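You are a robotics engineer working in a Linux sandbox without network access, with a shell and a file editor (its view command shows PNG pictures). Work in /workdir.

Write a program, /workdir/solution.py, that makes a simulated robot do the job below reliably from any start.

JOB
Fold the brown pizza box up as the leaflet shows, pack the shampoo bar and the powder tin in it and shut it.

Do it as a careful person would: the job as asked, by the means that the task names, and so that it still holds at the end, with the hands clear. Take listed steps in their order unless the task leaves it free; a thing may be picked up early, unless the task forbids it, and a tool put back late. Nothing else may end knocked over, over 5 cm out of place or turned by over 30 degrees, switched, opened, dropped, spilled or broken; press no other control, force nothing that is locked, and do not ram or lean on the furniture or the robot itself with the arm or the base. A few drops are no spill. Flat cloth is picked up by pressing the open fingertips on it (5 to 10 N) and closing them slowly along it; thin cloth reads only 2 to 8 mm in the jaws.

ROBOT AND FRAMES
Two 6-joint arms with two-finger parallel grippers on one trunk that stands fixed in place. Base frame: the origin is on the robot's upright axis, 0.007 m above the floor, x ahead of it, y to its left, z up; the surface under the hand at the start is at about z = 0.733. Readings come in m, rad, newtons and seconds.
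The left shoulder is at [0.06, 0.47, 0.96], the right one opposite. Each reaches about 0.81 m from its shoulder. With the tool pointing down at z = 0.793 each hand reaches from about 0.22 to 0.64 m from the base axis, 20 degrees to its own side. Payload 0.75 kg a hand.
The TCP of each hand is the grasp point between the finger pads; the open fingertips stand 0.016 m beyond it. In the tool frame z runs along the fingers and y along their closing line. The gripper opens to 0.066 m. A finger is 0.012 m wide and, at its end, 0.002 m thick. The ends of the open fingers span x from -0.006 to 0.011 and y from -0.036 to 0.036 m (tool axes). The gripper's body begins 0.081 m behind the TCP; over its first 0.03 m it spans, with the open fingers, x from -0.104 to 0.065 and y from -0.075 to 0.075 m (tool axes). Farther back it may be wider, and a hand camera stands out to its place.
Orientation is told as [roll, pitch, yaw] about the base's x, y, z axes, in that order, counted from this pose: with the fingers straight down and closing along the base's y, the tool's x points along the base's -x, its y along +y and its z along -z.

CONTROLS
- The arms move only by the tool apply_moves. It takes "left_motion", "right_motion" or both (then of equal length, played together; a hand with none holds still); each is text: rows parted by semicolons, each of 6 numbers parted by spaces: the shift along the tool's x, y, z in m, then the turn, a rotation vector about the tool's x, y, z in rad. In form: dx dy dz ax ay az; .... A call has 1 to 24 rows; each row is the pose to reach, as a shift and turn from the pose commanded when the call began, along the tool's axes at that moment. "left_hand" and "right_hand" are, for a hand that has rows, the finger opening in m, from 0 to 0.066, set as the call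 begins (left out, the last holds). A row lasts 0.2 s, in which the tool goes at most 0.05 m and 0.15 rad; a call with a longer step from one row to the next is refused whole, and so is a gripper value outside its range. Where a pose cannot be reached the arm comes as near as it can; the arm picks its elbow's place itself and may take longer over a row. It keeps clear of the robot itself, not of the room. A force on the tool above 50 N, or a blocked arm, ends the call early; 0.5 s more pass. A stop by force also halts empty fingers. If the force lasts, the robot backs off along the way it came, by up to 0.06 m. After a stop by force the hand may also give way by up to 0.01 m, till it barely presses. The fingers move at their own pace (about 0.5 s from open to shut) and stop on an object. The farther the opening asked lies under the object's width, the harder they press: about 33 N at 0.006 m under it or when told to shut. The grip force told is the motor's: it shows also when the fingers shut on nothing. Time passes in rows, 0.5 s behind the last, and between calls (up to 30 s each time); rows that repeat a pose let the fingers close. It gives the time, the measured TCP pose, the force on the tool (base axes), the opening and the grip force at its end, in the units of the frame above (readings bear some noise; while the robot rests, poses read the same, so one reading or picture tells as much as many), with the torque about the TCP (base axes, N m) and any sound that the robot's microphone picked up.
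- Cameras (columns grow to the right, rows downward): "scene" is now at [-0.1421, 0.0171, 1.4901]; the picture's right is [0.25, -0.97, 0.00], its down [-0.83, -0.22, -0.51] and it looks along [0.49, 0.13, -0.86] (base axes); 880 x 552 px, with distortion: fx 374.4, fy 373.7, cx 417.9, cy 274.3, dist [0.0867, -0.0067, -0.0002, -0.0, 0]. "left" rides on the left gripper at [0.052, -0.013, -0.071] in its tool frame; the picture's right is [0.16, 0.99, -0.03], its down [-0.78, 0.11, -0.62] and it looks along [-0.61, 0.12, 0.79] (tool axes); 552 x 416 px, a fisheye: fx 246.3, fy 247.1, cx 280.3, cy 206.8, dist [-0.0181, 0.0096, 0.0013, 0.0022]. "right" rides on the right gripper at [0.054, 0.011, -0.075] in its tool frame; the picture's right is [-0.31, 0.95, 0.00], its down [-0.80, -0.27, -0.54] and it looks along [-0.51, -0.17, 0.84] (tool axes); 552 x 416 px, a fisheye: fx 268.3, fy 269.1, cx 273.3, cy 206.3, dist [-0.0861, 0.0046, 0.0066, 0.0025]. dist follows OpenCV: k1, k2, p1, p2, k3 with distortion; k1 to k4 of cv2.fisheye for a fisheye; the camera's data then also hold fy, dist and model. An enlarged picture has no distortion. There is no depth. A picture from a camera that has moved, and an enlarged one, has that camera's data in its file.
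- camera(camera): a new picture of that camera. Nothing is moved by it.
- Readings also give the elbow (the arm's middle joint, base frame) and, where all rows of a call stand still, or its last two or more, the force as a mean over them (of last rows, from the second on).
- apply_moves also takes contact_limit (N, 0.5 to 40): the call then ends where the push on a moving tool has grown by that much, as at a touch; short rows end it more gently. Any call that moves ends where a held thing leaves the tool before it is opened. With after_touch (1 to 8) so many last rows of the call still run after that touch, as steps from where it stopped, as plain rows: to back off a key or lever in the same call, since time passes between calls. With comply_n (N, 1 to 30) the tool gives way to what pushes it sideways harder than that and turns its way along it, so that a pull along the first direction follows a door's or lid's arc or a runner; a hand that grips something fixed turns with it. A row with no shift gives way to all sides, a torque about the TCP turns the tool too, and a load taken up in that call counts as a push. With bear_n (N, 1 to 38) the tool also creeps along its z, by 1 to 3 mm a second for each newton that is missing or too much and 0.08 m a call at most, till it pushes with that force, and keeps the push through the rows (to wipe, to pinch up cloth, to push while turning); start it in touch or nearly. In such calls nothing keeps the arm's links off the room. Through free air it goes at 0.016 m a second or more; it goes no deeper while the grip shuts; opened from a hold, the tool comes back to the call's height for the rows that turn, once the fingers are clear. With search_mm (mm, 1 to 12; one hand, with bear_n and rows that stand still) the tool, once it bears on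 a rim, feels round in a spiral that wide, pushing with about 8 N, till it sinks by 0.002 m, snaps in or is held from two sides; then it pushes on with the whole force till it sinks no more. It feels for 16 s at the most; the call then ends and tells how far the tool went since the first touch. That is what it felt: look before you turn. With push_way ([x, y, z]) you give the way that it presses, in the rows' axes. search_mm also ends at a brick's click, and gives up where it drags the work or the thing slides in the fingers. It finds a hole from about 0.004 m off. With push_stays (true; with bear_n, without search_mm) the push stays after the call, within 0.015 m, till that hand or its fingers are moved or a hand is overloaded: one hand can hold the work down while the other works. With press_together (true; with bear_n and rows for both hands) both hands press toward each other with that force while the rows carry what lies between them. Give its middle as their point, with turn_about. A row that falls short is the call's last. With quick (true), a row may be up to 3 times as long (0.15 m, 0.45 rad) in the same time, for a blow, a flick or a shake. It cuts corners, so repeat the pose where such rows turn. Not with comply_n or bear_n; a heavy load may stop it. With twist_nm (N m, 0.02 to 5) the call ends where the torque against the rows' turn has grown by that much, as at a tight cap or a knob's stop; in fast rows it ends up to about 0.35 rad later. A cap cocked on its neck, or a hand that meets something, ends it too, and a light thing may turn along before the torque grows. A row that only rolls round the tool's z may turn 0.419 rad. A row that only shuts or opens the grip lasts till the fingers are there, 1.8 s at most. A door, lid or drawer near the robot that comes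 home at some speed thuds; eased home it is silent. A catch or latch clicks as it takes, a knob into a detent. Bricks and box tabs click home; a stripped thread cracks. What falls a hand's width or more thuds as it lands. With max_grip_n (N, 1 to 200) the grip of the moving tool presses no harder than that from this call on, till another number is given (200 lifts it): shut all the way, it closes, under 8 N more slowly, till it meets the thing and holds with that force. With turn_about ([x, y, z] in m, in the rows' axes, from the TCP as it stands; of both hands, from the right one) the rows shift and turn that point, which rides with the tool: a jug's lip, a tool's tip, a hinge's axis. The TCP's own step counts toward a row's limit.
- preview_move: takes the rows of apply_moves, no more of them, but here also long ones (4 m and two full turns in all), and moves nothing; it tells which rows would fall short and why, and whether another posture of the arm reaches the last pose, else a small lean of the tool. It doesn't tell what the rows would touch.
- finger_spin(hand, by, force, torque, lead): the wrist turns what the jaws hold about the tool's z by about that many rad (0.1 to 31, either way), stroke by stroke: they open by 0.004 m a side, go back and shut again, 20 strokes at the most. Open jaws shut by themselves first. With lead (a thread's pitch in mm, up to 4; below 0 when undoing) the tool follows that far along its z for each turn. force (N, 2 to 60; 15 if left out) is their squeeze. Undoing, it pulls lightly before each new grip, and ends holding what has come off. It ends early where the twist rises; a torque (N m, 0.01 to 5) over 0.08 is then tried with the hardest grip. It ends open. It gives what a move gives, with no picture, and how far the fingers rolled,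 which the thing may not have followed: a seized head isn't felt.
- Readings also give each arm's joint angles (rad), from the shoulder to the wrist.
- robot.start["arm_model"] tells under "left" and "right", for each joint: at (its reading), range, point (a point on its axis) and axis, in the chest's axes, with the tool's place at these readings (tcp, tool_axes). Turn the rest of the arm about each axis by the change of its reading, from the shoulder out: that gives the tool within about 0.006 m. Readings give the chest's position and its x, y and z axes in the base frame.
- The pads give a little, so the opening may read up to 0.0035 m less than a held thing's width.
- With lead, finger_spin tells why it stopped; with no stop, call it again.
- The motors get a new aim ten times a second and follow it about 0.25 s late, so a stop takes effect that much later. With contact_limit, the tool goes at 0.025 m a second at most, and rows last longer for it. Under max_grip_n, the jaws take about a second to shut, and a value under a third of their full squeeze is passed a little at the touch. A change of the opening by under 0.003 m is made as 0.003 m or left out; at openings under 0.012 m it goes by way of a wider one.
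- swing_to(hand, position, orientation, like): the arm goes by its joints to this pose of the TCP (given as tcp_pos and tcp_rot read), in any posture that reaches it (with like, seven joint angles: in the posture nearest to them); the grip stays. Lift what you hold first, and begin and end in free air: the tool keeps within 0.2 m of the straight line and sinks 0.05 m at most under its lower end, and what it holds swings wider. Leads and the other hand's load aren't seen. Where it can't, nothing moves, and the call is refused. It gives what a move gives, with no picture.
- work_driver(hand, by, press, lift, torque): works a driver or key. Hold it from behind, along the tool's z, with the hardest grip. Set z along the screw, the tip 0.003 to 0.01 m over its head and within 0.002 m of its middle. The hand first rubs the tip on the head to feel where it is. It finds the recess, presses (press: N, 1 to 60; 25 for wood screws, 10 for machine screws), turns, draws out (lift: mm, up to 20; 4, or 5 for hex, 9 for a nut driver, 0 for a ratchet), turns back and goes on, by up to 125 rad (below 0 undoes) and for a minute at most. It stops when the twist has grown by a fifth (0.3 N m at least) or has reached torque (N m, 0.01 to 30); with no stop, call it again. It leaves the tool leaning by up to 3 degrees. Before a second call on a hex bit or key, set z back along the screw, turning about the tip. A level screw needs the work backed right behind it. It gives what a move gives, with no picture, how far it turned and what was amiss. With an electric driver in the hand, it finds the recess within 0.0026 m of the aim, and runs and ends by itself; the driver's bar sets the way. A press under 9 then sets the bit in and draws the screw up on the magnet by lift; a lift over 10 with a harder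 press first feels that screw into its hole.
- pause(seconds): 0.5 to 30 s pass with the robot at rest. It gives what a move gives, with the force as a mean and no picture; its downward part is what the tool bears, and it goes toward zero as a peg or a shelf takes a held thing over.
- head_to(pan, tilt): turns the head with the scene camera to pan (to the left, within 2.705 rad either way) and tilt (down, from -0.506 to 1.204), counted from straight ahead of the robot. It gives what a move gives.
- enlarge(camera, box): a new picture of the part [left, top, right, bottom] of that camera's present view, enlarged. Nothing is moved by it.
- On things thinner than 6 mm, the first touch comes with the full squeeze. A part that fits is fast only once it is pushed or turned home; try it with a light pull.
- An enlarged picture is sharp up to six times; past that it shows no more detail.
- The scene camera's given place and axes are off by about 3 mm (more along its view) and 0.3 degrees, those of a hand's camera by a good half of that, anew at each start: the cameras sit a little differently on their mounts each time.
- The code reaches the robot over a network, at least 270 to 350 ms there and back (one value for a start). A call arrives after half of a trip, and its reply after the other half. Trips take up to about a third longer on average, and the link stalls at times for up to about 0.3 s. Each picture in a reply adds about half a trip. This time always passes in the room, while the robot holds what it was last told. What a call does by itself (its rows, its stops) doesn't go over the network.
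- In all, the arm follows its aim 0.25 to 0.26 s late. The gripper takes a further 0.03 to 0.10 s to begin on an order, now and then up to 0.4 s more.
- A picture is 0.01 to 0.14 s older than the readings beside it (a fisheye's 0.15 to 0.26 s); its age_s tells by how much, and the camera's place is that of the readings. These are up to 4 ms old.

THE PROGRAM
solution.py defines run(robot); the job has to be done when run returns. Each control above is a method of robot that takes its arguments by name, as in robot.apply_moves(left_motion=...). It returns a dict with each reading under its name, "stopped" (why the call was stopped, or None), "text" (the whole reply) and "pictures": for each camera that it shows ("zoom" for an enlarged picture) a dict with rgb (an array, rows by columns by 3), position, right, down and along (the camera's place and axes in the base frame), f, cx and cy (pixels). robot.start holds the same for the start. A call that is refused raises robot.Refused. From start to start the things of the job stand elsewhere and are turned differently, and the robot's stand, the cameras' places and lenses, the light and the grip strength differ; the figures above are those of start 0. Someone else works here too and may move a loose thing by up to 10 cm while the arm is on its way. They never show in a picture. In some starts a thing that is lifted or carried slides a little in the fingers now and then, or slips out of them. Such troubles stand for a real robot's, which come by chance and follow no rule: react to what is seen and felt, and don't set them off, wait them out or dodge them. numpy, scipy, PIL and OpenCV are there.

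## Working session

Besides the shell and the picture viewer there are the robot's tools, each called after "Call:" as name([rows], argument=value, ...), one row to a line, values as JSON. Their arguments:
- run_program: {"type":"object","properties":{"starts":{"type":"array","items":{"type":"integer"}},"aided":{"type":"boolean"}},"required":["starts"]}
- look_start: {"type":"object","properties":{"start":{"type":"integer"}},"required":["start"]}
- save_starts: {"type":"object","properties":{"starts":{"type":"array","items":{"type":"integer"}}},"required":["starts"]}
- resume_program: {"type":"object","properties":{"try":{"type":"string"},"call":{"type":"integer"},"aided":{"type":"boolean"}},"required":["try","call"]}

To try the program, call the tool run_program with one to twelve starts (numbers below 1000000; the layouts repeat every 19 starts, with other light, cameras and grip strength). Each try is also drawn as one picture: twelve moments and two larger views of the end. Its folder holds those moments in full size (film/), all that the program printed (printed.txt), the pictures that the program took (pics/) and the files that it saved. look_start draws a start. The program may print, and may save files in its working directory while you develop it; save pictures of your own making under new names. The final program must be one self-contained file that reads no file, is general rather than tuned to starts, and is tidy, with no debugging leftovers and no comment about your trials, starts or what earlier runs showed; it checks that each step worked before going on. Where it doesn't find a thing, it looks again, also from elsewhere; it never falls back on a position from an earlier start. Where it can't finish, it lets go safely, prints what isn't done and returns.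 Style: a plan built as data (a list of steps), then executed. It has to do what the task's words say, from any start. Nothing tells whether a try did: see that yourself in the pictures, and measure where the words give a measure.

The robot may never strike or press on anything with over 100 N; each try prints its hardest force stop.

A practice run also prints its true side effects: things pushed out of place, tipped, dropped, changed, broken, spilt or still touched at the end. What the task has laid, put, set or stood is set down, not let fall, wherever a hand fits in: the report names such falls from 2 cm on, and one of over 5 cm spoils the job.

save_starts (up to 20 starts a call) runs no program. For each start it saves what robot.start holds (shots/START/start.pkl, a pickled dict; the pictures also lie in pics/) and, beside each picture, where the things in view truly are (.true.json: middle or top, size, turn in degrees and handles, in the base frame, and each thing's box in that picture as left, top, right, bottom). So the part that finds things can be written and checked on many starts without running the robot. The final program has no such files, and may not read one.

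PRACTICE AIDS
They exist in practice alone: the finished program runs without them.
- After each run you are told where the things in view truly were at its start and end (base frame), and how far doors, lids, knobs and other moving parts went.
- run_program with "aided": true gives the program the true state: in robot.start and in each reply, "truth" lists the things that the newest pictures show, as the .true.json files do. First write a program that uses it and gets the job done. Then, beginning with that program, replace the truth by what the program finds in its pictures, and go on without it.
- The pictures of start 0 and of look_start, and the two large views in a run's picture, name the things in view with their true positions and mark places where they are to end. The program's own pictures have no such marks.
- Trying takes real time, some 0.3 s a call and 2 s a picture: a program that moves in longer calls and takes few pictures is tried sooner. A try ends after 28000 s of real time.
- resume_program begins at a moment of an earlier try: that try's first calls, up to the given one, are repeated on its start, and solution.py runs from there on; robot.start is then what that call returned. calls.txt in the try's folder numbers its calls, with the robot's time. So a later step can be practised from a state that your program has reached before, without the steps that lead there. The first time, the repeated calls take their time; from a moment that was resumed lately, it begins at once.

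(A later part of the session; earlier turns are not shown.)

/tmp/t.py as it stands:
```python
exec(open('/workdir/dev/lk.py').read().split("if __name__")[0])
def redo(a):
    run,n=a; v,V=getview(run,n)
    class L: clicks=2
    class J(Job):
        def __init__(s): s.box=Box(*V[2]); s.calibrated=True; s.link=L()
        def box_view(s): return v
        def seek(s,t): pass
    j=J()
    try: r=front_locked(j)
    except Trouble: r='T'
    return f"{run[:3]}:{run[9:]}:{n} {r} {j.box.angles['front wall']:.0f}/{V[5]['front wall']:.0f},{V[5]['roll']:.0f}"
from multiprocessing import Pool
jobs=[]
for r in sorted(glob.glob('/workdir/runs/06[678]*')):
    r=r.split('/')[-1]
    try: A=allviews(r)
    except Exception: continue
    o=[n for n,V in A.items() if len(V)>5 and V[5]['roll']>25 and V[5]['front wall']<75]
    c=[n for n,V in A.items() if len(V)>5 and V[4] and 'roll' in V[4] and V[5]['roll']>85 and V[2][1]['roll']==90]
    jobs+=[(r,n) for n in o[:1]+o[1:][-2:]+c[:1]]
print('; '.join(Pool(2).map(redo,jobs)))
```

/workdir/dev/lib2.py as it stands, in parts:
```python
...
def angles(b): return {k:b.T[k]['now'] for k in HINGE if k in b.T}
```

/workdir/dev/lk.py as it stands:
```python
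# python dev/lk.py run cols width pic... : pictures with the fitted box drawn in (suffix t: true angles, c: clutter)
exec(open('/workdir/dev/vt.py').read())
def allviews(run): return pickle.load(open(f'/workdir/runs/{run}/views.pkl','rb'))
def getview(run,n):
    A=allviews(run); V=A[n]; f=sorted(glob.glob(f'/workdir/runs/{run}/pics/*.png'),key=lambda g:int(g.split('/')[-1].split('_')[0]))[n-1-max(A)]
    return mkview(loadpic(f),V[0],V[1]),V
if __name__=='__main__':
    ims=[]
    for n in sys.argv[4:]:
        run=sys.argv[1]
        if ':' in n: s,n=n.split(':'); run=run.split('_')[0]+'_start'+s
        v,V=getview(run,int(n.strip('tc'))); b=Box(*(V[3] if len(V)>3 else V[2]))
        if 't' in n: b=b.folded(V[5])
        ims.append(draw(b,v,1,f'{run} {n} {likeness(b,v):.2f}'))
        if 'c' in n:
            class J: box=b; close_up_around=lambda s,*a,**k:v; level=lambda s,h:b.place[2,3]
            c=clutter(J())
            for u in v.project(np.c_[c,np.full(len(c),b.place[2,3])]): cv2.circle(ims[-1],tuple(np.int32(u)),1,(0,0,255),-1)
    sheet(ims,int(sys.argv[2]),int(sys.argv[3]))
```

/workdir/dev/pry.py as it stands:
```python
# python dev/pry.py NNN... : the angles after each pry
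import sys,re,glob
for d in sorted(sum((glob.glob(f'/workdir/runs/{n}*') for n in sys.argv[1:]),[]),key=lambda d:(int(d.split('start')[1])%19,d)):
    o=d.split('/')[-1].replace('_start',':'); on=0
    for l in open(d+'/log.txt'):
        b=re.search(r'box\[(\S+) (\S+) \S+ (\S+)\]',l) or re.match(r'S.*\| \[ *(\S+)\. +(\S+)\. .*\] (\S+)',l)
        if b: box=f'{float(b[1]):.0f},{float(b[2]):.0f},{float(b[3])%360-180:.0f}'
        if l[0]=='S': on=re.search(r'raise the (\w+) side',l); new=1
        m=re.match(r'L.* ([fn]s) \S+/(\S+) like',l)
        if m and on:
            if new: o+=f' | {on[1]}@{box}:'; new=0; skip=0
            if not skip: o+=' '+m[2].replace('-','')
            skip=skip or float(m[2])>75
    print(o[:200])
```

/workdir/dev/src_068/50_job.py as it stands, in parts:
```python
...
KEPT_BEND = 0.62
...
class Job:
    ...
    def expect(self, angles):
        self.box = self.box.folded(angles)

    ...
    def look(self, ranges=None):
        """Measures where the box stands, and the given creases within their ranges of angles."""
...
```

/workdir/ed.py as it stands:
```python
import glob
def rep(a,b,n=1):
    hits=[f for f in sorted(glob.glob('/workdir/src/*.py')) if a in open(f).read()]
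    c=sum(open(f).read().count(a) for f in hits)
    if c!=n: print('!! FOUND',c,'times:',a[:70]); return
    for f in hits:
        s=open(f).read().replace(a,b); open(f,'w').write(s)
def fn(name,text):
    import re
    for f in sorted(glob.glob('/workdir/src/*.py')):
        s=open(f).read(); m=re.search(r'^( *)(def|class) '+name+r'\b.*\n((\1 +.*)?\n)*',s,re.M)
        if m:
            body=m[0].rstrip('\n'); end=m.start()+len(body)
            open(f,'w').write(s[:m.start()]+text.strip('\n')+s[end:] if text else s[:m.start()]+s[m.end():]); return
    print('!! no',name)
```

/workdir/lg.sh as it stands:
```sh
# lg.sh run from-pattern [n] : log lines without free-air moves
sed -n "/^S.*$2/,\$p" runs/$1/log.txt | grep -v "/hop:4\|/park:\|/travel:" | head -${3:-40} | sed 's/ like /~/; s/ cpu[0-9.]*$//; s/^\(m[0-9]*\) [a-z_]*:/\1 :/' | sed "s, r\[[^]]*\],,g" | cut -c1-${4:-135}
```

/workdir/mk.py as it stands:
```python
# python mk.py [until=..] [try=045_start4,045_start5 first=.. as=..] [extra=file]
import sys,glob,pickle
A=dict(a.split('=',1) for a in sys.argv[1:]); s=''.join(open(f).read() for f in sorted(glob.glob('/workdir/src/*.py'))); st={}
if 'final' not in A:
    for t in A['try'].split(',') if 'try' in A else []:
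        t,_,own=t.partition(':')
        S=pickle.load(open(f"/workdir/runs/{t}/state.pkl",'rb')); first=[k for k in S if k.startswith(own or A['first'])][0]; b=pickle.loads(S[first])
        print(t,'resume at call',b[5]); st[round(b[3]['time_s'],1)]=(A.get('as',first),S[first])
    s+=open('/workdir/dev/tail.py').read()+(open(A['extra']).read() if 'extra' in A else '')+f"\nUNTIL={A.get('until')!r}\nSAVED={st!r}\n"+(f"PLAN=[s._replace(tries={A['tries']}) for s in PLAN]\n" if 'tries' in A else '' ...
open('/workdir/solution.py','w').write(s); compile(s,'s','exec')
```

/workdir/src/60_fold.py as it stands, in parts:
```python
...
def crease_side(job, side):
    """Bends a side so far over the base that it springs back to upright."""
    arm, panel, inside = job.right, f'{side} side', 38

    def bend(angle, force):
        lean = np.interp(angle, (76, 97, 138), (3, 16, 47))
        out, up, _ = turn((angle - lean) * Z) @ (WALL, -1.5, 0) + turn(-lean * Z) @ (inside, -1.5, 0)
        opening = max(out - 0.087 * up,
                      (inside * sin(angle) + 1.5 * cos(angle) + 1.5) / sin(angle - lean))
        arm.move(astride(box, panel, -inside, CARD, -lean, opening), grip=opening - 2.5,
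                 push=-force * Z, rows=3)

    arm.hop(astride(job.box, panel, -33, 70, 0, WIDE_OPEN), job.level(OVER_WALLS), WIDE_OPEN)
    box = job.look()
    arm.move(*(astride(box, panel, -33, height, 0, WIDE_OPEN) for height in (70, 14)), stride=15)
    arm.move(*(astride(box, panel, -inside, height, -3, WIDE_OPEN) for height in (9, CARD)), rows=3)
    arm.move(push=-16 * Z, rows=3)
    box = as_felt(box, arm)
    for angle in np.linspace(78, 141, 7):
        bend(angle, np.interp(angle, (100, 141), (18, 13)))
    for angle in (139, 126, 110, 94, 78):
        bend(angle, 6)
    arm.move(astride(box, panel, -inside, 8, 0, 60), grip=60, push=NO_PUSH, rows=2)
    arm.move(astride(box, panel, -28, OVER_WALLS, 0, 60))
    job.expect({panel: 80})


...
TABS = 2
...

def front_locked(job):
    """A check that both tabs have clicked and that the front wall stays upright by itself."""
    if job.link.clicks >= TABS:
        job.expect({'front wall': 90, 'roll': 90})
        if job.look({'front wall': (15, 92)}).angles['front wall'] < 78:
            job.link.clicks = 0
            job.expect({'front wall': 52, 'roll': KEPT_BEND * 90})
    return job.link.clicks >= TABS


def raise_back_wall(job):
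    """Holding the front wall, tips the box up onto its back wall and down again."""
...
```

Call:
resume_program(try="068_start11", call=62, aided=true)

```text
start 11: the program ran to its end; ended at 532 s after 226 calls; force stops 0; side effects: none; picture: runs/075_start11/film.png
truly, at the start (base frame, m): brown pizza box middle [0.347, -0.2, 0.75], turned -172.0 degrees; shampoo bar middle [0.338, 0.121, 0.763], turned -148.0 degrees; brown pizza box inside top [0.347, -0.202, 0.752], turned -172.0 degrees; powder tin middle [0.41, 0.182, 0.763], turned 169.0 degrees; brown pizza box back wall middle [0.361, -0.3, 0.75], turned to -0.0 degrees (shut 90.0, open 0.0); brown pizza box left side middle [0.452, -0.185, 0.75], turned to -0.0 degrees (shut 90.0, open 0.0); brown pizza box right side middle [0.242, -0.215, 0.75], turned to -0.0 degrees (shut 90.0, open 0.0); brown pizza box left back ear middle [0.465, -0.285, 0.75], turned to 0.0 degrees (shut 90.0, open 0.0); brown pizza box right back ear middle [0.257, -0.314, 0.75], turned to 0.0 degrees (shut 90.0, open 0.0); brown pizza box front wall middle [0.333, -0.1, 0.75], turned to -0.0 degrees (shut 90.0, open 0.0); brown pizza box inner wall middle [0.325, -0.046, 0.75], turned to 0.0 degrees (shut 90.0, open 0.0); brown pizza box wall top middle [0.329, -0.073, 0.75], turned to -0.0 degrees (shut 90.0, open 0.0); brown pizza box lid middle [0.374, -0.394, 0.75], turned to 0.0 degrees (shut 90.0, open 0.0); brown pizza box left front ear middle [0.437, -0.084, 0.75], turned to -0.0 degrees (shut 90.0, open 0.0); brown pizza box right front ear middle [0.228, -0.113, 0.75], turned to -0.0 degrees (shut 90.0, open 0.0); goods tray middle [0.375, 0.136, 0.754], turned -56.0 degrees
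truly, at the end (base frame, m): brown pizza box middle [0.357, -0.218, 0.75], turned -172.0 degrees; shampoo bar middle [0.338, 0.121, 0.763], turned -148.0 degrees; brown pizza box inside top [0.357, -0.219, 0.752], turned -172.0 degrees; powder tin middle [0.41, 0.182, 0.763], turned 169.0 degrees; brown pizza box right lid wing middle [0.292, -0.429, 0.75], turned to 0.1 degrees (shut 90.0, open 0.0); brown pizza box lid flap middle [0.399, -0.502, 0.75], turned to 0.0 degrees (shut 90.0, open 0.0); brown pizza box lid middle [0.386, -0.412, 0.75], turned to 0.0 degrees (shut 90.0, open 0.0); brown pizza box right back ear middle [0.267, -0.332, 0.751], turned to 0.5 degrees (shut 90.0, open 0.0); brown pizza box back wall middle [0.372, -0.317, 0.75], turned to -0.0 degrees (shut 90.0, open 0.0); brown pizza box left lid wing middle [0.48, -0.401, 0.75], turned to 0.1 degrees (shut 90.0, open 0.0); brown pizza box left back ear middle [0.459, -0.304, 0.773], turned to -0.1 degrees (shut 90.0, open 0.0); laundry tub middle [0.544, 0.37, 0.795], turned -86.0 degrees; checked towel middle [0.565, 0.395, 0.776], its own corners [[0.47, 0.371, 0.754], [0.548, 0.296, 0.762], [0.689, 0.479, 0.786], [0.507, 0.347, 0.811]], 20% lying open; brown pizza box right side middle [0.252, -0.233, 0.751], turned to 0.3 degrees (shut 90.0, open 0.0); brown pizza box left side middle [0.445, -0.205, 0.773], turned to 72.8 degrees (shut 90.0, open 0.0)
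truly, parts that move: brown pizza box back wall turns from 90 (shut) to 0 (open) degrees: -0 at the start, -0.9 to 0.4 on the way, -0 at the end; brown pizza box left side turns from 90 (shut) to 0 (open) degrees: -0 at the start, -0 to 127.5 on the way, 72.8 at the end; brown pizza box right side turns from 90 (shut) to 0 (open) degrees: -0 at the start, -0 to 0.3 on the way, 0.3 at the end; brown pizza box left back ear turns from 90 (shut) to 0 (open) degrees: 0 at the start, -2.6 to 5.3 on the way, -0.1 at the end; brown pizza box right back ear turns from 90 (shut) to 0 (open) degrees: 0 at the start, 0 to 0.5 on the way, 0.5 at the end; brown pizza box front wall turns from 90 (shut) to 0 (open) degrees: -0 at the start, -0 to 1 on the way, 0.1 at the end; brown pizza box inner wall turns from 90 (shut) to 0 (open) degrees: 0 at the start, 0 to 0 on the way, -0 at the end; brown pizza box wall top turns from 90 (shut) to 0 (open) degrees: -0 at the start, -0 to -0 on the way, -0 at the end
Trying to crease the far side: the check did not pass.
Trying to crease the far side: the check did not pass.
Trying to crease the far side: the check did not pass.
Trying to crease the far side: the check did not pass.
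Not done: crease the far side; raise the near side; crease the near side; fold the far front ear in; fold the far back ear in; fold the near front ear in; fold the near back ear in; raise the front wall; roll and lock the front wall; raise the back wall; fold the near wing; crease the near wing; fold the far wing; crease the far wing; fold the flap; see that the front wall holds; pack the bar; pack the tin; crease the lid; shut the lid.
```

```bash
cd /workdir && python dev/pry.py 075; sh lg.sh 075_start11 "crease the far side" 70 150 | grep -A14 -m1 " :15 " | cut -c1-130;  sh lg.sh 075_start11 "crease the far side" 170 150 | grep "^L.*fs\|^S" | cut -c1-100; sh lg.sh 068_start4 "crease the far side" 70 150 | grep -A10 -m1 " :15 " | cut -c1-130
```

```text
075:11 | far@347,-200,8: 0 16 28 46 46 90
m153 :15 r [77.6 -1.4 5.4] e[1.1 -1.4 0.6] w65.9 F[-2 -2 2]
m154 :16 r [77 -1.7 4.1] e[0.5 -1.7 -0.7] w65.5 F[5 2 19]
m155 :19/bend:5 r [69.2 -3.5 4.4] e[0.8 -1.8 -0.4] w46.2 F[8 5 10] fs=78 box[385 -212 750 -173]
m156 :19/bend:5 r [64.8 -4.5 7.1] e[-1.5 -2.9 -0.2] w43.0 F[7 5 8] fs=88 box[383 -213 750 -173]
m157 :19/bend:5 r [61.1 -4.9 9 ] e[-2.6 -3.3 -0.3] w38.6 F[7 4 8] fs=98
m158 :19/bend:5 r [59.3 -5 11.1] e[-1.7 -3.3 -0 ] w34.7 F[5 4 8] fs=109 box[381 -214 750 -173]
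m159 :19/bend:5 r [57.9 -5 12.3] e[-0.3 -3.3 0 ] w31.5 F[3 2 9] fs=115
m160 :19/bend:5 r [54.7 -4 12.2] e[-0.3 -2.3 -0.6] w25.6 F[0 -3 19] fs=117 box[372 -216 750 -172]
m161 :19/bend:5 r [54.4 -3.6 11.3] e[2 -1.9 -0.6] w20.6 F[5 2 15] fs=122 box[369 -216 750 -172]
m162 :21/bend:5 r [54.1 -0.7 13.4] e[1.4 1 1 ] w23.9 F[1 1 0] fs=103 box[352 -217 750 -171]
m163 :21/bend:5 r [54.9 -1.6 13 ] e[-1.6 0 0.3] w28.6 F[0 1 -2] fs=90
m164 :21/bend:5 r [61.2 -6 11.2] e[0.3 -4.3 0 ] w34.2 F[-6 -5 8] fs=71
m165 :21/bend:5 r [65.4 -5.9 8.3] e[0.4 -4.3 -0 ] w40.9 F[-5 -4 8]
m166 :21/bend:5 r [68.4 -5.5 4.6] e[-0.1 -3.9 -0.3] w47.0 F[-7 -4 7] box[350 -217 750 -172]
m167 :22 r [75.9 -3.1 9.5] e[1.8 -1.4 1.4] w60.1 F[-7 -5 1] box[348 -217 750 -171]
S134 t280 crease the far side | [ 325. -215.  750.] -171.0 top=0 fs=71 nfe=1
L171 pic20 err[ 1.3  4.6 -0. ] ffe -1/-0 fbe 1/1 fs 69/71~0.97
L207 pic28 err[1.3 4.3 0.5] ffe -1/-0 fbe 1/0 fs 69/72~0.97
L245 pic38 err[1.  3.9 0.9] ffe -1/-0 fbe 0/-0 fs 70/72~0.97
L281 pic46 err[1.2 4.8 0.9] ffe -1/-0 fbe 1/-0 fs 71/73~0.97
S288 t532 end | [ 357. -218.  750.] -172.0 top=-0 fs=73 cpu 22
m148 :15 r [76.3 -0.3 5.9] e[-0.1 -0.3 1.2] w65.5 F[2 0 2]
m149 :16 r [75.5 -1 4.3] e[-1 -1 -0.4] w65.0 F[5 2 18]
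m150 :19/bend:5 r [66.1 -3.9 4.4] e[-0.9 -3 -0.4] w46.6 F[7 4 9] fs=77 box[392 -182 746 -178]
m151 :19/bend:5 r [62.3 -4.6 6.6] e[-2.6 -3.6 -0.6] w42.3 F[7 3 9] fs=88
m152 :19/bend:5 r [59 -5.1 8.9] e[-3.3 -4.1 -0.3] w38.9 F[5 4 9] fs=98 box[389 -184 746 -179]
m153 :19/bend:5 r [56.7 -4.8 10.9] e[-2.8 -3.9 -0.1] w35.4 F[4 3 9] fs=109
m154 :19/bend:5 r [54.7 -4.6 12.3] e[-1.9 -3.6 0 ] w31.3 F[3 2 10] fs=118
m155 :19/bend:5 r [52.7 -3.7 12.2] e[-0.8 -2.8 -0.5] w26.2 F[-4 -4 25] fs=126
m156 :19/bend:5 r [52.4 -3.2 10.9] e[1.6 -2.2 -1 ] w20.3 F[4 -1 21] fs=134
m157 :21/bend:5 r [54.4 -2.7 13.2] e[-0.5 -1.7 0.5] w29.1 F[-2 -2 3] fs=116 box[385 -183 746 -178]
m158 :21/bend:5 r [58.7 -3.7 11.1] e[-0.6 -2.7 -0 ] w34.8 F[-5 -4 11] fs=99 box[382 -184 746 -178]
```

```bash
cd /workdir && python - <<'E'
from ed import *
rep("np.interp(angle, (76, 97, 138), (3, 16, 47))","np.interp(angle, (76, 88, 109), (3, 16, 47))")
rep("""        bend(angle, np.interp(angle, (100, 141), (18, 13)))
    for angle in (139, 126, 110, 94, 78):
        bend(angle, 6)
""","""        bend(angle, 20)
    for angle in (133, 122, 108, 93, 78):
        bend(angle, 12)
""")
fn('front_locked','''def front_locked(job):
    """A check that both tabs have clicked and that the front wall stays upright by itself."""
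    shut, sprung = ({'front wall': angle, 'roll': angle} for angle in (90, KEPT_BEND * 90))
    if job.link.clicks < TABS:
        return False
    job.expect(shut)
    holds = job.look({'front wall': (15, 92), 'roll': (50, 90)}).angles['front wall'] > 78
    job.expect(shut if holds else sprung)
    job.link.clicks *= holds
    return holds
''')
E
python /tmp/t.py; python mk.py try=075_start11 "first=crease the far side" "until=fold the far front" tries=1
```

```text
067:28:118 False 56/54,55; 067:28:143 T 90/62,60; 067:28:144 False 56/62,60; 067:4:78 False 56/46,36; 067:4:79 False 56/46,36; 067:4:80 T 90/52,34; 068:1:76 True 90/89,90; 068:12:177 False 56/52,56; 068:12:180 False 56/51,56; 068:12:187 T 90/52,56; 068:12:85 True 90/89,90; 068:13:81 True 90/89,90; 068:14:81 True 90/89,90; 068:2:89 True 90/89,90; 068:3:91 True 90/89,90; 068:4:90 True 90/89,90; 068:6:81 True 90/89,90; 068:7:84 True 90/89,90; 068:8:88 False 56/50,28; 068:8:103 False 56/50,29; 068:8:104 False 56/49,29
075_start11 resume at call 134
```

Call:
resume_program(try="075_start11", call=134, aided=true)

```text
start 11: the program ran to its end; ended at 500 s after 129 calls; force stops 0; side effects: none; picture: runs/076_start11/film.png
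truly, at the start (base frame, m): brown pizza box middle [0.347, -0.2, 0.75], turned -172.0 degrees; shampoo bar middle [0.338, 0.121, 0.763], turned -148.0 degrees; brown pizza box inside top [0.347, -0.202, 0.752], turned -172.0 degrees; powder tin middle [0.41, 0.182, 0.763], turned 169.0 degrees; brown pizza box back wall middle [0.361, -0.3, 0.75], turned to -0.0 degrees (shut 90.0, open 0.0); brown pizza box left side middle [0.452, -0.185, 0.75], turned to -0.0 degrees (shut 90.0, open 0.0); brown pizza box right side middle [0.242, -0.215, 0.75], turned to -0.0 degrees (shut 90.0, open 0.0); brown pizza box left back ear middle [0.465, -0.285, 0.75], turned to 0.0 degrees (shut 90.0, open 0.0); brown pizza box right back ear middle [0.257, -0.314, 0.75], turned to 0.0 degrees (shut 90.0, open 0.0); brown pizza box front wall middle [0.333, -0.1, 0.75], turned to -0.0 degrees (shut 90.0, open 0.0); brown pizza box inner wall middle [0.325, -0.046, 0.75], turned to 0.0 degrees (shut 90.0, open 0.0); brown pizza box wall top middle [0.329, -0.073, 0.75], turned to -0.0 degrees (shut 90.0, open 0.0); brown pizza box lid middle [0.374, -0.394, 0.75], turned to 0.0 degrees (shut 90.0, open 0.0); brown pizza box left front ear middle [0.437, -0.084, 0.75], turned to -0.0 degrees (shut 90.0, open 0.0); brown pizza box right front ear middle [0.228, -0.113, 0.75], turned to -0.0 degrees (shut 90.0, open 0.0); goods tray middle [0.375, 0.136, 0.754], turned -56.0 degrees
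truly, at the end (base frame, m): brown pizza box middle [0.402, -0.198, 0.75], turned -177.0 degrees; shampoo bar middle [0.338, 0.121, 0.763], turned -148.0 degrees; brown pizza box inside top [0.402, -0.199, 0.752], turned -177.0 degrees; powder tin middle [0.41, 0.182, 0.763], turned 169.0 degrees; brown pizza box right side middle [0.316, -0.202, 0.774], turned to 77.8 degrees (shut 90.0, open 0.0); brown pizza box right front ear middle [0.307, -0.1, 0.773], turned to -7.3 degrees (shut 90.0, open 0.0); brown pizza box right back ear middle [0.317, -0.302, 0.773], turned to -7.3 degrees (shut 90.0, open 0.0); brown pizza box front wall middle [0.397, -0.097, 0.75], turned to 0.0 degrees (shut 90.0, open 0.0); brown pizza box back wall middle [0.407, -0.298, 0.75], turned to -0.0 degrees (shut 90.0, open 0.0); brown pizza box wall top middle [0.396, -0.07, 0.75], turned to -0.0 degrees (shut 90.0, open 0.0); brown pizza box left side middle [0.488, -0.194, 0.774], turned to 79.2 degrees (shut 90.0, open 0.0); brown pizza box inner wall middle [0.395, -0.043, 0.75], turned to 0.0 degrees (shut 90.0, open 0.0); brown pizza box left front ear middle [0.487, -0.092, 0.773], turned to -7.6 degrees (shut 90.0, open 0.0); brown pizza box left back ear middle [0.496, -0.294, 0.773], turned to -7.6 degrees (shut 90.0, open 0.0); brown pizza box right lid wing middle [0.316, -0.401, 0.75], turned to 0.1 degrees (shut 90.0, open 0.0); brown pizza box lid middle [0.411, -0.394, 0.75], turned to -0.0 degrees (shut 90.0, open 0.0)
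truly, parts that move: brown pizza box back wall turns from 90 (shut) to 0 (open) degrees: -0 at the start, -0.9 to 0.2 on the way, -0 at the end; brown pizza box left side turns from 90 (shut) to 0 (open) degrees: -0 at the start, -0 to 146.1 on the way, 79.2 at the end; brown pizza box right side turns from 90 (shut) to 0 (open) degrees: -0 at the start, -0.2 to 144.8 on the way, 77.8 at the end; brown pizza box left back ear turns from 90 (shut) to 0 (open) degrees: 0 at the start, -26.2 to 5.3 on the way, -7.6 at the end; brown pizza box right back ear turns from 90 (shut) to 0 (open) degrees: 0 at the start, -22.2 to 3.4 on the way, -7.3 at the end; brown pizza box front wall turns from 90 (shut) to 0 (open) degrees: -0 at the start, -0 to 1 on the way, 0 at the end; brown pizza box inner wall turns from 90 (shut) to 0 (open) degrees: 0 at the start, 0 to 0 on the way, 0 at the end; brown pizza box wall top turns from 90 (shut) to 0 (open) degrees: -0 at the start, -0 to -0 on the way, -0 at the end
```

```bash
cd /workdir && python dev/pry.py 076; grep "bend:\|^L.*fe " runs/076_start11/log.txt | sed 's/ r\[[^]]*\]//; s/crease_side:..\/bend:5//' | cut -c1-130
```

```text
076:11 | near@377,-213,7: 0 16 27 49 89
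m156  r [69.2 -2.5 4.8] e[0 -1.9 -0.5] w47.3 F[5 3 12] fs=77 box[383 -212 750 -173]
m157  r [65.5 -3.4 9.8] e[-2.6 -2.8 -0.4] w46.8 F[7 5 10] fs=88 box[381 -213 750 -174]
m158  r [62.7 -2.8 15.9] e[-2.7 -2.2 -0.4] w46.8 F[1 1 14] fs=99
m159  r [58.7 -1.7 18.3] e[-1.8 -1.1 -2 ] w43.3 F[0 -3 25] fs=110
m160  r [56.5 -1.1 15.4] e[-1.1 -0.5 -1.8] w34.7 F[3 -2 25] fs=121 box[383 -213 750 -173]
m161  r [54.3 -1.4 12.4] e[-0.4 -0.8 -1.7] w25.8 F[3 -3 23] fs=134
m162  r [52 -1.3 10 ] e[-0.6 -0.7 -2 ] w19.3 F[1 -3 24] fs=146 ffe=-26 fbe=-26
m163  r [53.6 -1.1 12.3] e[-0.5 -0.5 -1.1] w25.6 F[1 1 6] fs=134 ffe=-8 fbe=-8
m164  r [55.2 -0.6 15.4] e[-1.8 -0 -1.3] w34.0 F[0 0 5] fs=122
m165  r [58.6 -0.4 19.3] e[-2.6 0.2 -0.9] w44.3 F[-4 -4 8] fs=108 box[381 -212 750 -173]
m166  r [65.2 -0.7 13.1] e[-2.1 -0.1 0.1] w47.0 F[-7 -2 14] fs=92
m167  r [67.4 -2 4.9] e[-1.8 -1.4 -0.4] w47.5 F[-5 -4 14] fs=80
L170 pic8 err[1.8 4.3 0.1] ffe -8/-8 fbe -8/-8 fs 77/80 like 0.97 cpu0.7
m249  r [-71.5 -0.8 4.8] e[-3.4 0.5 -0.5] w46.6 F[-10 -6 25] ns=79 box[391 -198 750 -177]
m250  r [-68 0.2 9 ] e[-0.9 1.5 -1.1] w46.2 F[-10 -5 24] ns=89 box[393 -197 750 -177]
m251  r [-61 2.1 14.2] e[3.4 3.4 -2 ] w45.6 F[-9 -5 26] ns=101 box[397 -194 750 -178]
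m252  r [-54.1 3.8 18.2] e[5.4 5 -2 ] w44.3 F[-10 -8 30] ns=110 box[400 -192 750 -178]
m253  r [-51.6 4.2 13.8] e[5 5.5 -3.4] w33.4 F[-12 -7 28] ns=122
m254  r [-49.1 4.3 10.8] e[4.5 5.6 -3.2] w24.8 F[-12 -8 29] ns=135 nfe=-2 nbe=-2
m255  r [-47.4 4.2 9 ] e[4.2 5.5 -2.9] w19.9 F[-13 -9 29] ns=145 nfe=-22 nbe=-22
m256  r [-47.8 4.8 11.4] e[5.2 6.1 -2 ] w25.8 F[7 4 8] ns=133 nfe=-7 nbe=-7 box[402 -192 750 -178]
m257  r [-49.5 4.7 14.2] e[6.5 6 -2.4] w34.2 F[8 4 8] ns=121
m258  r [-52 5 18.5] e[8.1 6.3 -1.6] w44.7 F[9 4 7] ns=107 box[405 -191 750 -178]
m259  r [-61.2 1.3 11.9] e[5 2.6 -1 ] w47.7 F[6 3 4] ns=89 box[402 -194 750 -177]
m260  r [-66.9 -1.2 5.1] e[1.2 0.1 -0.2] w47.9 F[5 3 2] ns=78 box[399 -197 750 -177]
L263 pic24 err[1.6 4.9 0.1] nfe -7/-7 nbe -7/-7 ns 78/78 like 0.96 cpu0.7
```

```bash
cd /workdir && cat mk.py && wc src/*.py && cat src/90_plan.py
```

```text
# python mk.py [until=..] [try=045_start4,045_start5 first=.. as=..] [extra=file]
import sys,glob,pickle
A=dict(a.split('=',1) for a in sys.argv[1:]); s=''.join(open(f).read() for f in sorted(glob.glob('/workdir/src/*.py'))); st={}
if 'final' not in A:
    for t in A['try'].split(',') if 'try' in A else []:
        t,_,own=t.partition(':')
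        S=pickle.load(open(f"/workdir/runs/{t}/state.pkl",'rb')); first=[k for k in S if k.startswith(own or A['first'])][0]; b=pickle.loads(S[first])
        print(t,'resume at call',b[5]); st[round(b[3]['time_s'],1)]=(A.get('as',first),S[first])
    s+=open('/workdir/dev/tail.py').read()+(open(A['extra']).read() if 'extra' in A else '')+f"\nUNTIL={A.get('until')!r}\nSAVED={st!r}\n"+(f"PLAN=[s._replace(tries={A['tries']}) for s in PLAN]\n" if 'tries' in A else '')
open('/workdir/solution.py','w').write(s); compile(s,'s','exec')
  123   480  3729 src/10_geometry.py
  282  1619 14237 src/20_robot.py
  121   638  5484 src/30_box.py
  203  1234 10260 src/40_vision.py
   86   535  4314 src/45_goods_vision.py
  202  1000  9250 src/50_job.py
  661  3571 29502 src/60_fold.py
  145   848  6934 src/70_pack.py
  123   580  5343 src/90_plan.py
 1946 10505 89053 total
# ------------------------------------------------------------------------------------- the plan
# A step is tried until its check passes. If it never does, work goes back to the step named in
# `setback`, and from there on whatever no longer passes its check is done again.

Step = namedtuple('Step', 'name action arguments check prepare tries setback',
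                  defaults=[None, 4, None])
MOST_SETBACKS = 4


def blank_found(job):
    return job.box is not None


def calibrated(job):
    return job.calibrated


def folded_to(crease, least, span=(0, 115), others=()):
    """A check that a crease, looked for within a span of angles, rests at no less than one."""
    return lambda job: job.look({**dict(others), crease: span}).angles[crease] >= least


def side_upright(side):
    return folded_to(f'{side} side', 72, (45, 110), {f'{side} {end} ear': (-24, 4) for end in ENDS})


def standing_at(stand):
    return lambda job: slide_box(job, stand)


PLAN = [
    Step('find the flat box', find_blank, (), blank_found),
    Step('calibrate on it', calibrate, (), calibrated),
    Step('raise the far side', raise_side, ('far',), folded_to('far side', 52), tow_blank),
    Step('crease the far side', crease_side, ('far',), side_upright('far'),
         standing_at(SIDE_STAND)),
    Step('raise the near side', raise_side, ('near',), folded_to('near side', 52),
         standing_at(SIDE_STAND)),
    Step('crease the near side', crease_side, ('near',), side_upright('near'),
         standing_at(SIDE_STAND)),
    *(Step(f'fold the {side} {end} ear in', fold_ear, (side, end, tilt),
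           folded_to(f'{side} {end} ear', 72), standing_at(EAR_STAND))
      for side, end, tilt in (('far', 'front', 6), ('far', 'back', 0),
                              ('near', 'front', -18), ('near', 'back', 0))),
    Step('raise the front wall', raise_front, (), folded_to('front wall', 28, (0, 100)),
         standing_at(EAR_STAND)),
    Step('roll and lock the front wall', lock_front, (), front_locked, roll_front),
    Step('raise the back wall', raise_back_wall, (), folded_to('back wall', 22, (0, 70))),
    Step('fold the near wing', fold_lid_panel, ('near wing', (-104, -228), -10, (90, 90)),
         folded_to('near wing', 45), standing_at(WING_STAND)),
    Step('crease the near wing', crease_wing, ('near',), folded_to('near wing', 85.5),
         standing_at(WING_STAND)),
    Step('fold the far wing', fold_lid_panel, ('far wing', (104, -228), 17, (65, 65)),
         folded_to('far wing', 45), standing_at(PACKING_STAND)),
    Step('crease the far wing', crease_wing, ('far',), folded_to('far wing', 84.5),
         standing_at(PACKING_STAND)),
    Step('fold the flap', fold_lid_panel, ('flap', (0, -286), 0, (None, 20)),
         folded_to('flap', 45), standing_at(PACKING_STAND)),
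    Step('see that the front wall holds', clear_view, (), front_locked,
         standing_at(PACKING_STAND), tries=1, setback='roll and lock the front wall'),
    *(Step(f'pack the {name}', pack, (name,), packed(name), tries=6) for name in GOODS),
    Step('crease the lid', crease_lid, (), folded_to('lid', 23, (0, 70)),
         standing_at(PACKING_STAND), tries=1, setback='crease the near wing'),
    Step('shut the lid', press_lid, (), stays_shut, tuck_flap, tries=3),
]


def let_go(job):
    """Opens both hands and draws them back from whatever they touch, as far as they will go."""
    def ease_off(arm):
        spread = (WIDE_OPEN - arm.opening) / 2 * abs(arm.aim[2, 1])
        arm.move(shifted(arm.aim, (3 + spread) * Z), push=NO_PUSH, rows=3)

    def open_wide(arm):
        arm.move(grip=WIDE_OPEN, rows=3)

    def draw_back(arm):
        arm.travel(shifted(arm.aim @ pose(-50 * Z), 25 * Z))

    def rise(arm):
        arm.travel(job.lifted(arm.aim, 200))

    for arm in (job.right, job.left):
        low = job.box is not None and arm.aim[2, 3] < job.level(250)
        for stage in [ease_off, open_wide, draw_back, rise] * int(low) + [Arm.unwind, Arm.settle]:
            with contextlib.suppress(Trouble):
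                stage(arm)


def perform(job, step, begun):
    """Does a step until its check passes. One that was begun before may be done already."""
    for _ in range(step.tries):
        before = job.box
        try:
            if begun and step.check(job):
                return True
            if step.prepare:
                step.prepare(job)
            step.action(job, *step.arguments)
            if step.check(job):
                return True
            print(f'Trying to {step.name}: the check did not pass.')
        except Trouble as trouble:
            print(f'Trying to {step.name}: {trouble}.')
            let_go(job)
            job.box, begun = before and job.box.folded(before.angles), True
    return False


def run(robot):
    job, names = Job(robot), [step.name for step in PLAN]
    index = furthest = setbacks = 0
    while index < len(PLAN):
        step, furthest = PLAN[index], max(index, furthest)
        if perform(job, step, begun=index < furthest):
            index += 1
        elif step.setback and setbacks < MOST_SETBACKS:
            index, setbacks = names.index(step.setback), setbacks + 1
        else:
            let_go(job)
            print('Not done:', '; '.join(names[index:]) + '.')
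            return
    print('The box is folded, packed and shut.')
```

```bash
cd /workdir && cat dev/tail.py && cat dry.sh sm.sh lg.sh && grep -n "truth" src/*.py
```

```text
# ---- development tail
import pickle,time,sys,traceback
np.set_printoptions(precision=1,suppress=True,linewidth=200)
_f=open('log.txt','w')
def log(*a): print(*a,file=_f,flush=True)
TR={}; VIEWS={}; NP=[0]; NC=[0]; STATES={}; JOB=[None]; FRESH=set()
NAMES={'far side':'left side','near side':'right side','far front ear':'left front ear','near front ear':'right front ear','far back ear':'left back ear','near back ear':'right back ear','front wall':'front wall','roll':'inner wall','back wall':'back wall','lid':'lid','far wing':'left lid wing','near wing':'right lid wing','flap':'lid flap'}
SHORT=dict(zip(NAMES,'fs ns ffe nfe fbe nbe fw roll bw lid fwi nwi flap'.split()))
def note(r):
    if r.get('truth'): FRESH.clear()
    for t in r.get('truth') or []:
        n=t['name'].replace('brown pizza ','').replace('box ',''); TR[n]=t; FRESH.add(n)
def tang(k):
    g=lambda n:TR.get(n,{}).get('now',0) or 0
    return (g('wall top')+g('inner wall'))/2 if k=='roll' else g(NAMES[k])
def tbox():
    if 'box' not in TR: return ''
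    return f"{np.array(TR['box']['centre'])*1000} {TR['box'].get('yaw')}"
def angs(): return f"top={TR.get('wall top',{}).get('now',0):.0f} "+' '.join(f"{SHORT[k]}={tang(k):.0f}" for k in NAMES if abs(tang(k))>=1)
LAST={}
_call=Link.call
def call(s,c,**k):
    r=_call(s,c,**k); NP[0]+=len(r.get('pictures') or {}); NC[0]+=1; note(r)
    if c=='apply_moves' and JOB[0] and JOB[0].box is not None:
        job=JOB[0]; f=sys._getframe(1); st=[]
        while f and f.f_code.co_name!='perform':
            if f.f_code.co_name not in('send','play','move'): st.append(f'{f.f_code.co_name}:{f.f_lineno-f.f_code.co_firstlineno}')
            f=f.f_back
        out=f" m{NC[0]} {'/'.join(st[::-1][:2])}"
        for a in job.arms:
            if a.name+'_motion' in k:
                out+=f" {a.name[0]} {carry(inverse(job.box.place),a.tip[:3,3])} e{job.box.place[:3,:3].T@(a.tip[:3,3]-a.aim[:3,3])} r{job.box.place[:3,:3].T@turn_of(a.tip[:3,:3]@a.aim[:3,:3].T)} w{a.opening:.1f} F{np.round(a.told('contact_force')).astype(int)}"
        ch={n:tang(n) for n in NAMES if abs(tang(n)-LAST.get(n,0))>1.5}; LAST.update(ch)
        out+=' '+' '.join(f'{SHORT[n]}={v:.0f}' for n,v in ch.items())
        if 'roll' in ch or 'lock_front' in out: out+=f" top={TR.get('wall top',{}).get('now',0):.0f}"+''.join('*'+SHORT[n] for n in list(NAMES)[:4]+['front wall','roll'] if NAMES[n] not in FRESH)
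        if 'box' in TR:
            c=np.r_[np.array(TR['box']['centre'])*1000,TR['box'].get('yaw') or 0]
            if abs(c-LAST.get('box',0)).max()>1.5: LAST['box']=c; out+=f' box{c}'
        if r.get('heard'): out+=f" HEARD {r['heard']}"
        if r.get('stopped'): out+=' STOP '+r['stopped'][:90]
        for x in re.findall(r'hand out of reach.*?: (.*)',r['text']): out+=' SHORT '+x
        log(' '.join(out.split()).replace('[ ','[').replace('. ',' ').replace('.]',']'))
    return r
Link.call=call
_view=Job.view
def view(s,p,fix):
    v=_view(s,p,fix); VIEWS[NP[0]]=(fix,v.screens,s.box and (s.box.place,s.box.angles)); return v
Job.view=view
_look=Job.look
def look(s,ranges=None,*a,**k):
    t=time.process_time(); b=_look(s,ranges,*a,**k); VIEWS[NP[0]]+=((b.place,b.angles),ranges,{n:tang(n) for n in NAMES},dict(TR.get('box',{})))
    e=np.r_[carry(b.place,(0,2,0))[:2]-np.array(TR['box']['centre'][:2])*1000,(heading(b.place[:,0])-(TR['box'].get('yaw') or 0))%360-180] if 'box' in TR else b.place[:3,3]
    log(f'L{NC[0]} pic{NP[0]} err{e}',' '.join(f'{SHORT[n]} {b.angles[n]:.0f}/{tang(n):.0f}' for n in ranges or {}),f'like {LIKE[0]:.2f} cpu{time.process_time()-t:.1f}'); return b
Job.look=look
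LIKE=[0]; _like=likeness
def likeness(b,v): LIKE[0]=_like(b,v); return LIKE[0]
def freeze(job):
    d={k:v for k,v in job.__dict__.items() if k not in('link','arms','left','right','head_poses','overview','box')}
    d['stand']=d['stand'] and tuple(d['stand'])
    d=pickle.dumps(({k:({n:tuple(g) for n,g in v.items()} if k in('goods','packed') else v) for k,v in d.items()},job.box and (job.box.place,job.box.angles),[{k:v for k,v in a.__dict__.items() if k!='link'} for a in job.arms],
       {k:v for k,v in job.link.reply.items() if k not in('pictures','truth','text')},job.link.clicks,NC[0],TR)); return d
def thaw(robot,blob):
    d,box,arms,reply,clicks,NC[0],tr=pickle.loads(blob); TR.update(tr)
    for k,v in reply.items(): robot.start.setdefault(k,v)
    job=Job(robot); job.__dict__.update({k:({n:Thing(*g) for n,g in v.items()} if k in('goods','packed') else v) for k,v in d.items()}); job.box=Box(*box); job.link.clicks=clicks
    for a,s in zip(job.arms,arms): a.__dict__.update(s)
    job.survey(); return job
_perform,_run,_Job=perform,run,Job
class Halt(Exception): pass
SKIP=[None]
def perform(job,step,begun):
    if SKIP[0] and step.name!=SKIP[0]: return True
    SKIP[0]=None
    STATES.setdefault(step.name,freeze(job)); pickle.dump(STATES,open('state.pkl','wb'))
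    log(f"S{NC[0]} t{job.link.reply['time_s']:.0f} {step.name} | {tbox()} {angs()}")
    if UNTIL and step.name.startswith(UNTIL): raise Halt
    if 'before' in globals(): before(job,step)
    return _perform(job,step,begun)
def run(robot):
    t=robot.start['time_s']; SKIP[0],STATE=SAVED[min(SAVED,key=lambda k:abs(k-t))] if t>1 else (None,None)
    note(robot.start); job=JOB[0]=thaw(robot,STATE) if STATE else _Job(robot)
    globals()['Job']=lambda robot:job
    try:
        with contextlib.suppress(Halt): _run(robot)
        if 'extra' in globals(): extra(job)
    except Exception: print(traceback.format_exc()[-900:])
    log(f"S{NC[0]} t{job.link.reply['time_s']:.0f} end | {tbox()} {angs()} cpu {time.process_time():.0f}")
    pickle.dump(VIEWS,open('views.pkl','wb'))
python dev/dry2.py "(394,-185,3),(362,-185,3),(372,-175,3),(378,-45,4),(368,-45,3)" "(379,-298,-10),(356,-298,0),(367,-212,-4),(378,-202,2),(358,-197,-6),(646,-350,-21)" "(379,-320,7),(362,-252,3),(367,-175,0),(374,-158,2),(353,-159,-3)" "(410,-230,24),(374,-162,9),(377,-162,10),(378,-45,4),(378,-45,4)"
# sm.sh NNN : last state line of each start of a run
for d in runs/$1_*; do echo "$(basename $d) $(grep '^S' $d/log.txt | tail -1 | cut -c1-170)"; done
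# lg.sh run from-pattern [n] : log lines without free-air moves
sed -n "/^S.*$2/,\$p" runs/$1/log.txt | grep -v "/hop:4\|/park:\|/travel:" | head -${3:-40} | sed 's/ like /~/; s/ cpu[0-9.]*$//; s/^\(m[0-9]*\) [a-z_]*:/\1 :/' | sed "s, r\[[^]]*\],,g" | cut -c1-${4:-135}
```

```bash
cd /workdir && python mk.py && tail -3 solution.py | cut -c1-200 && cp -r src dev/src_077
```

```text
UNTIL=None
SAVED={}
```

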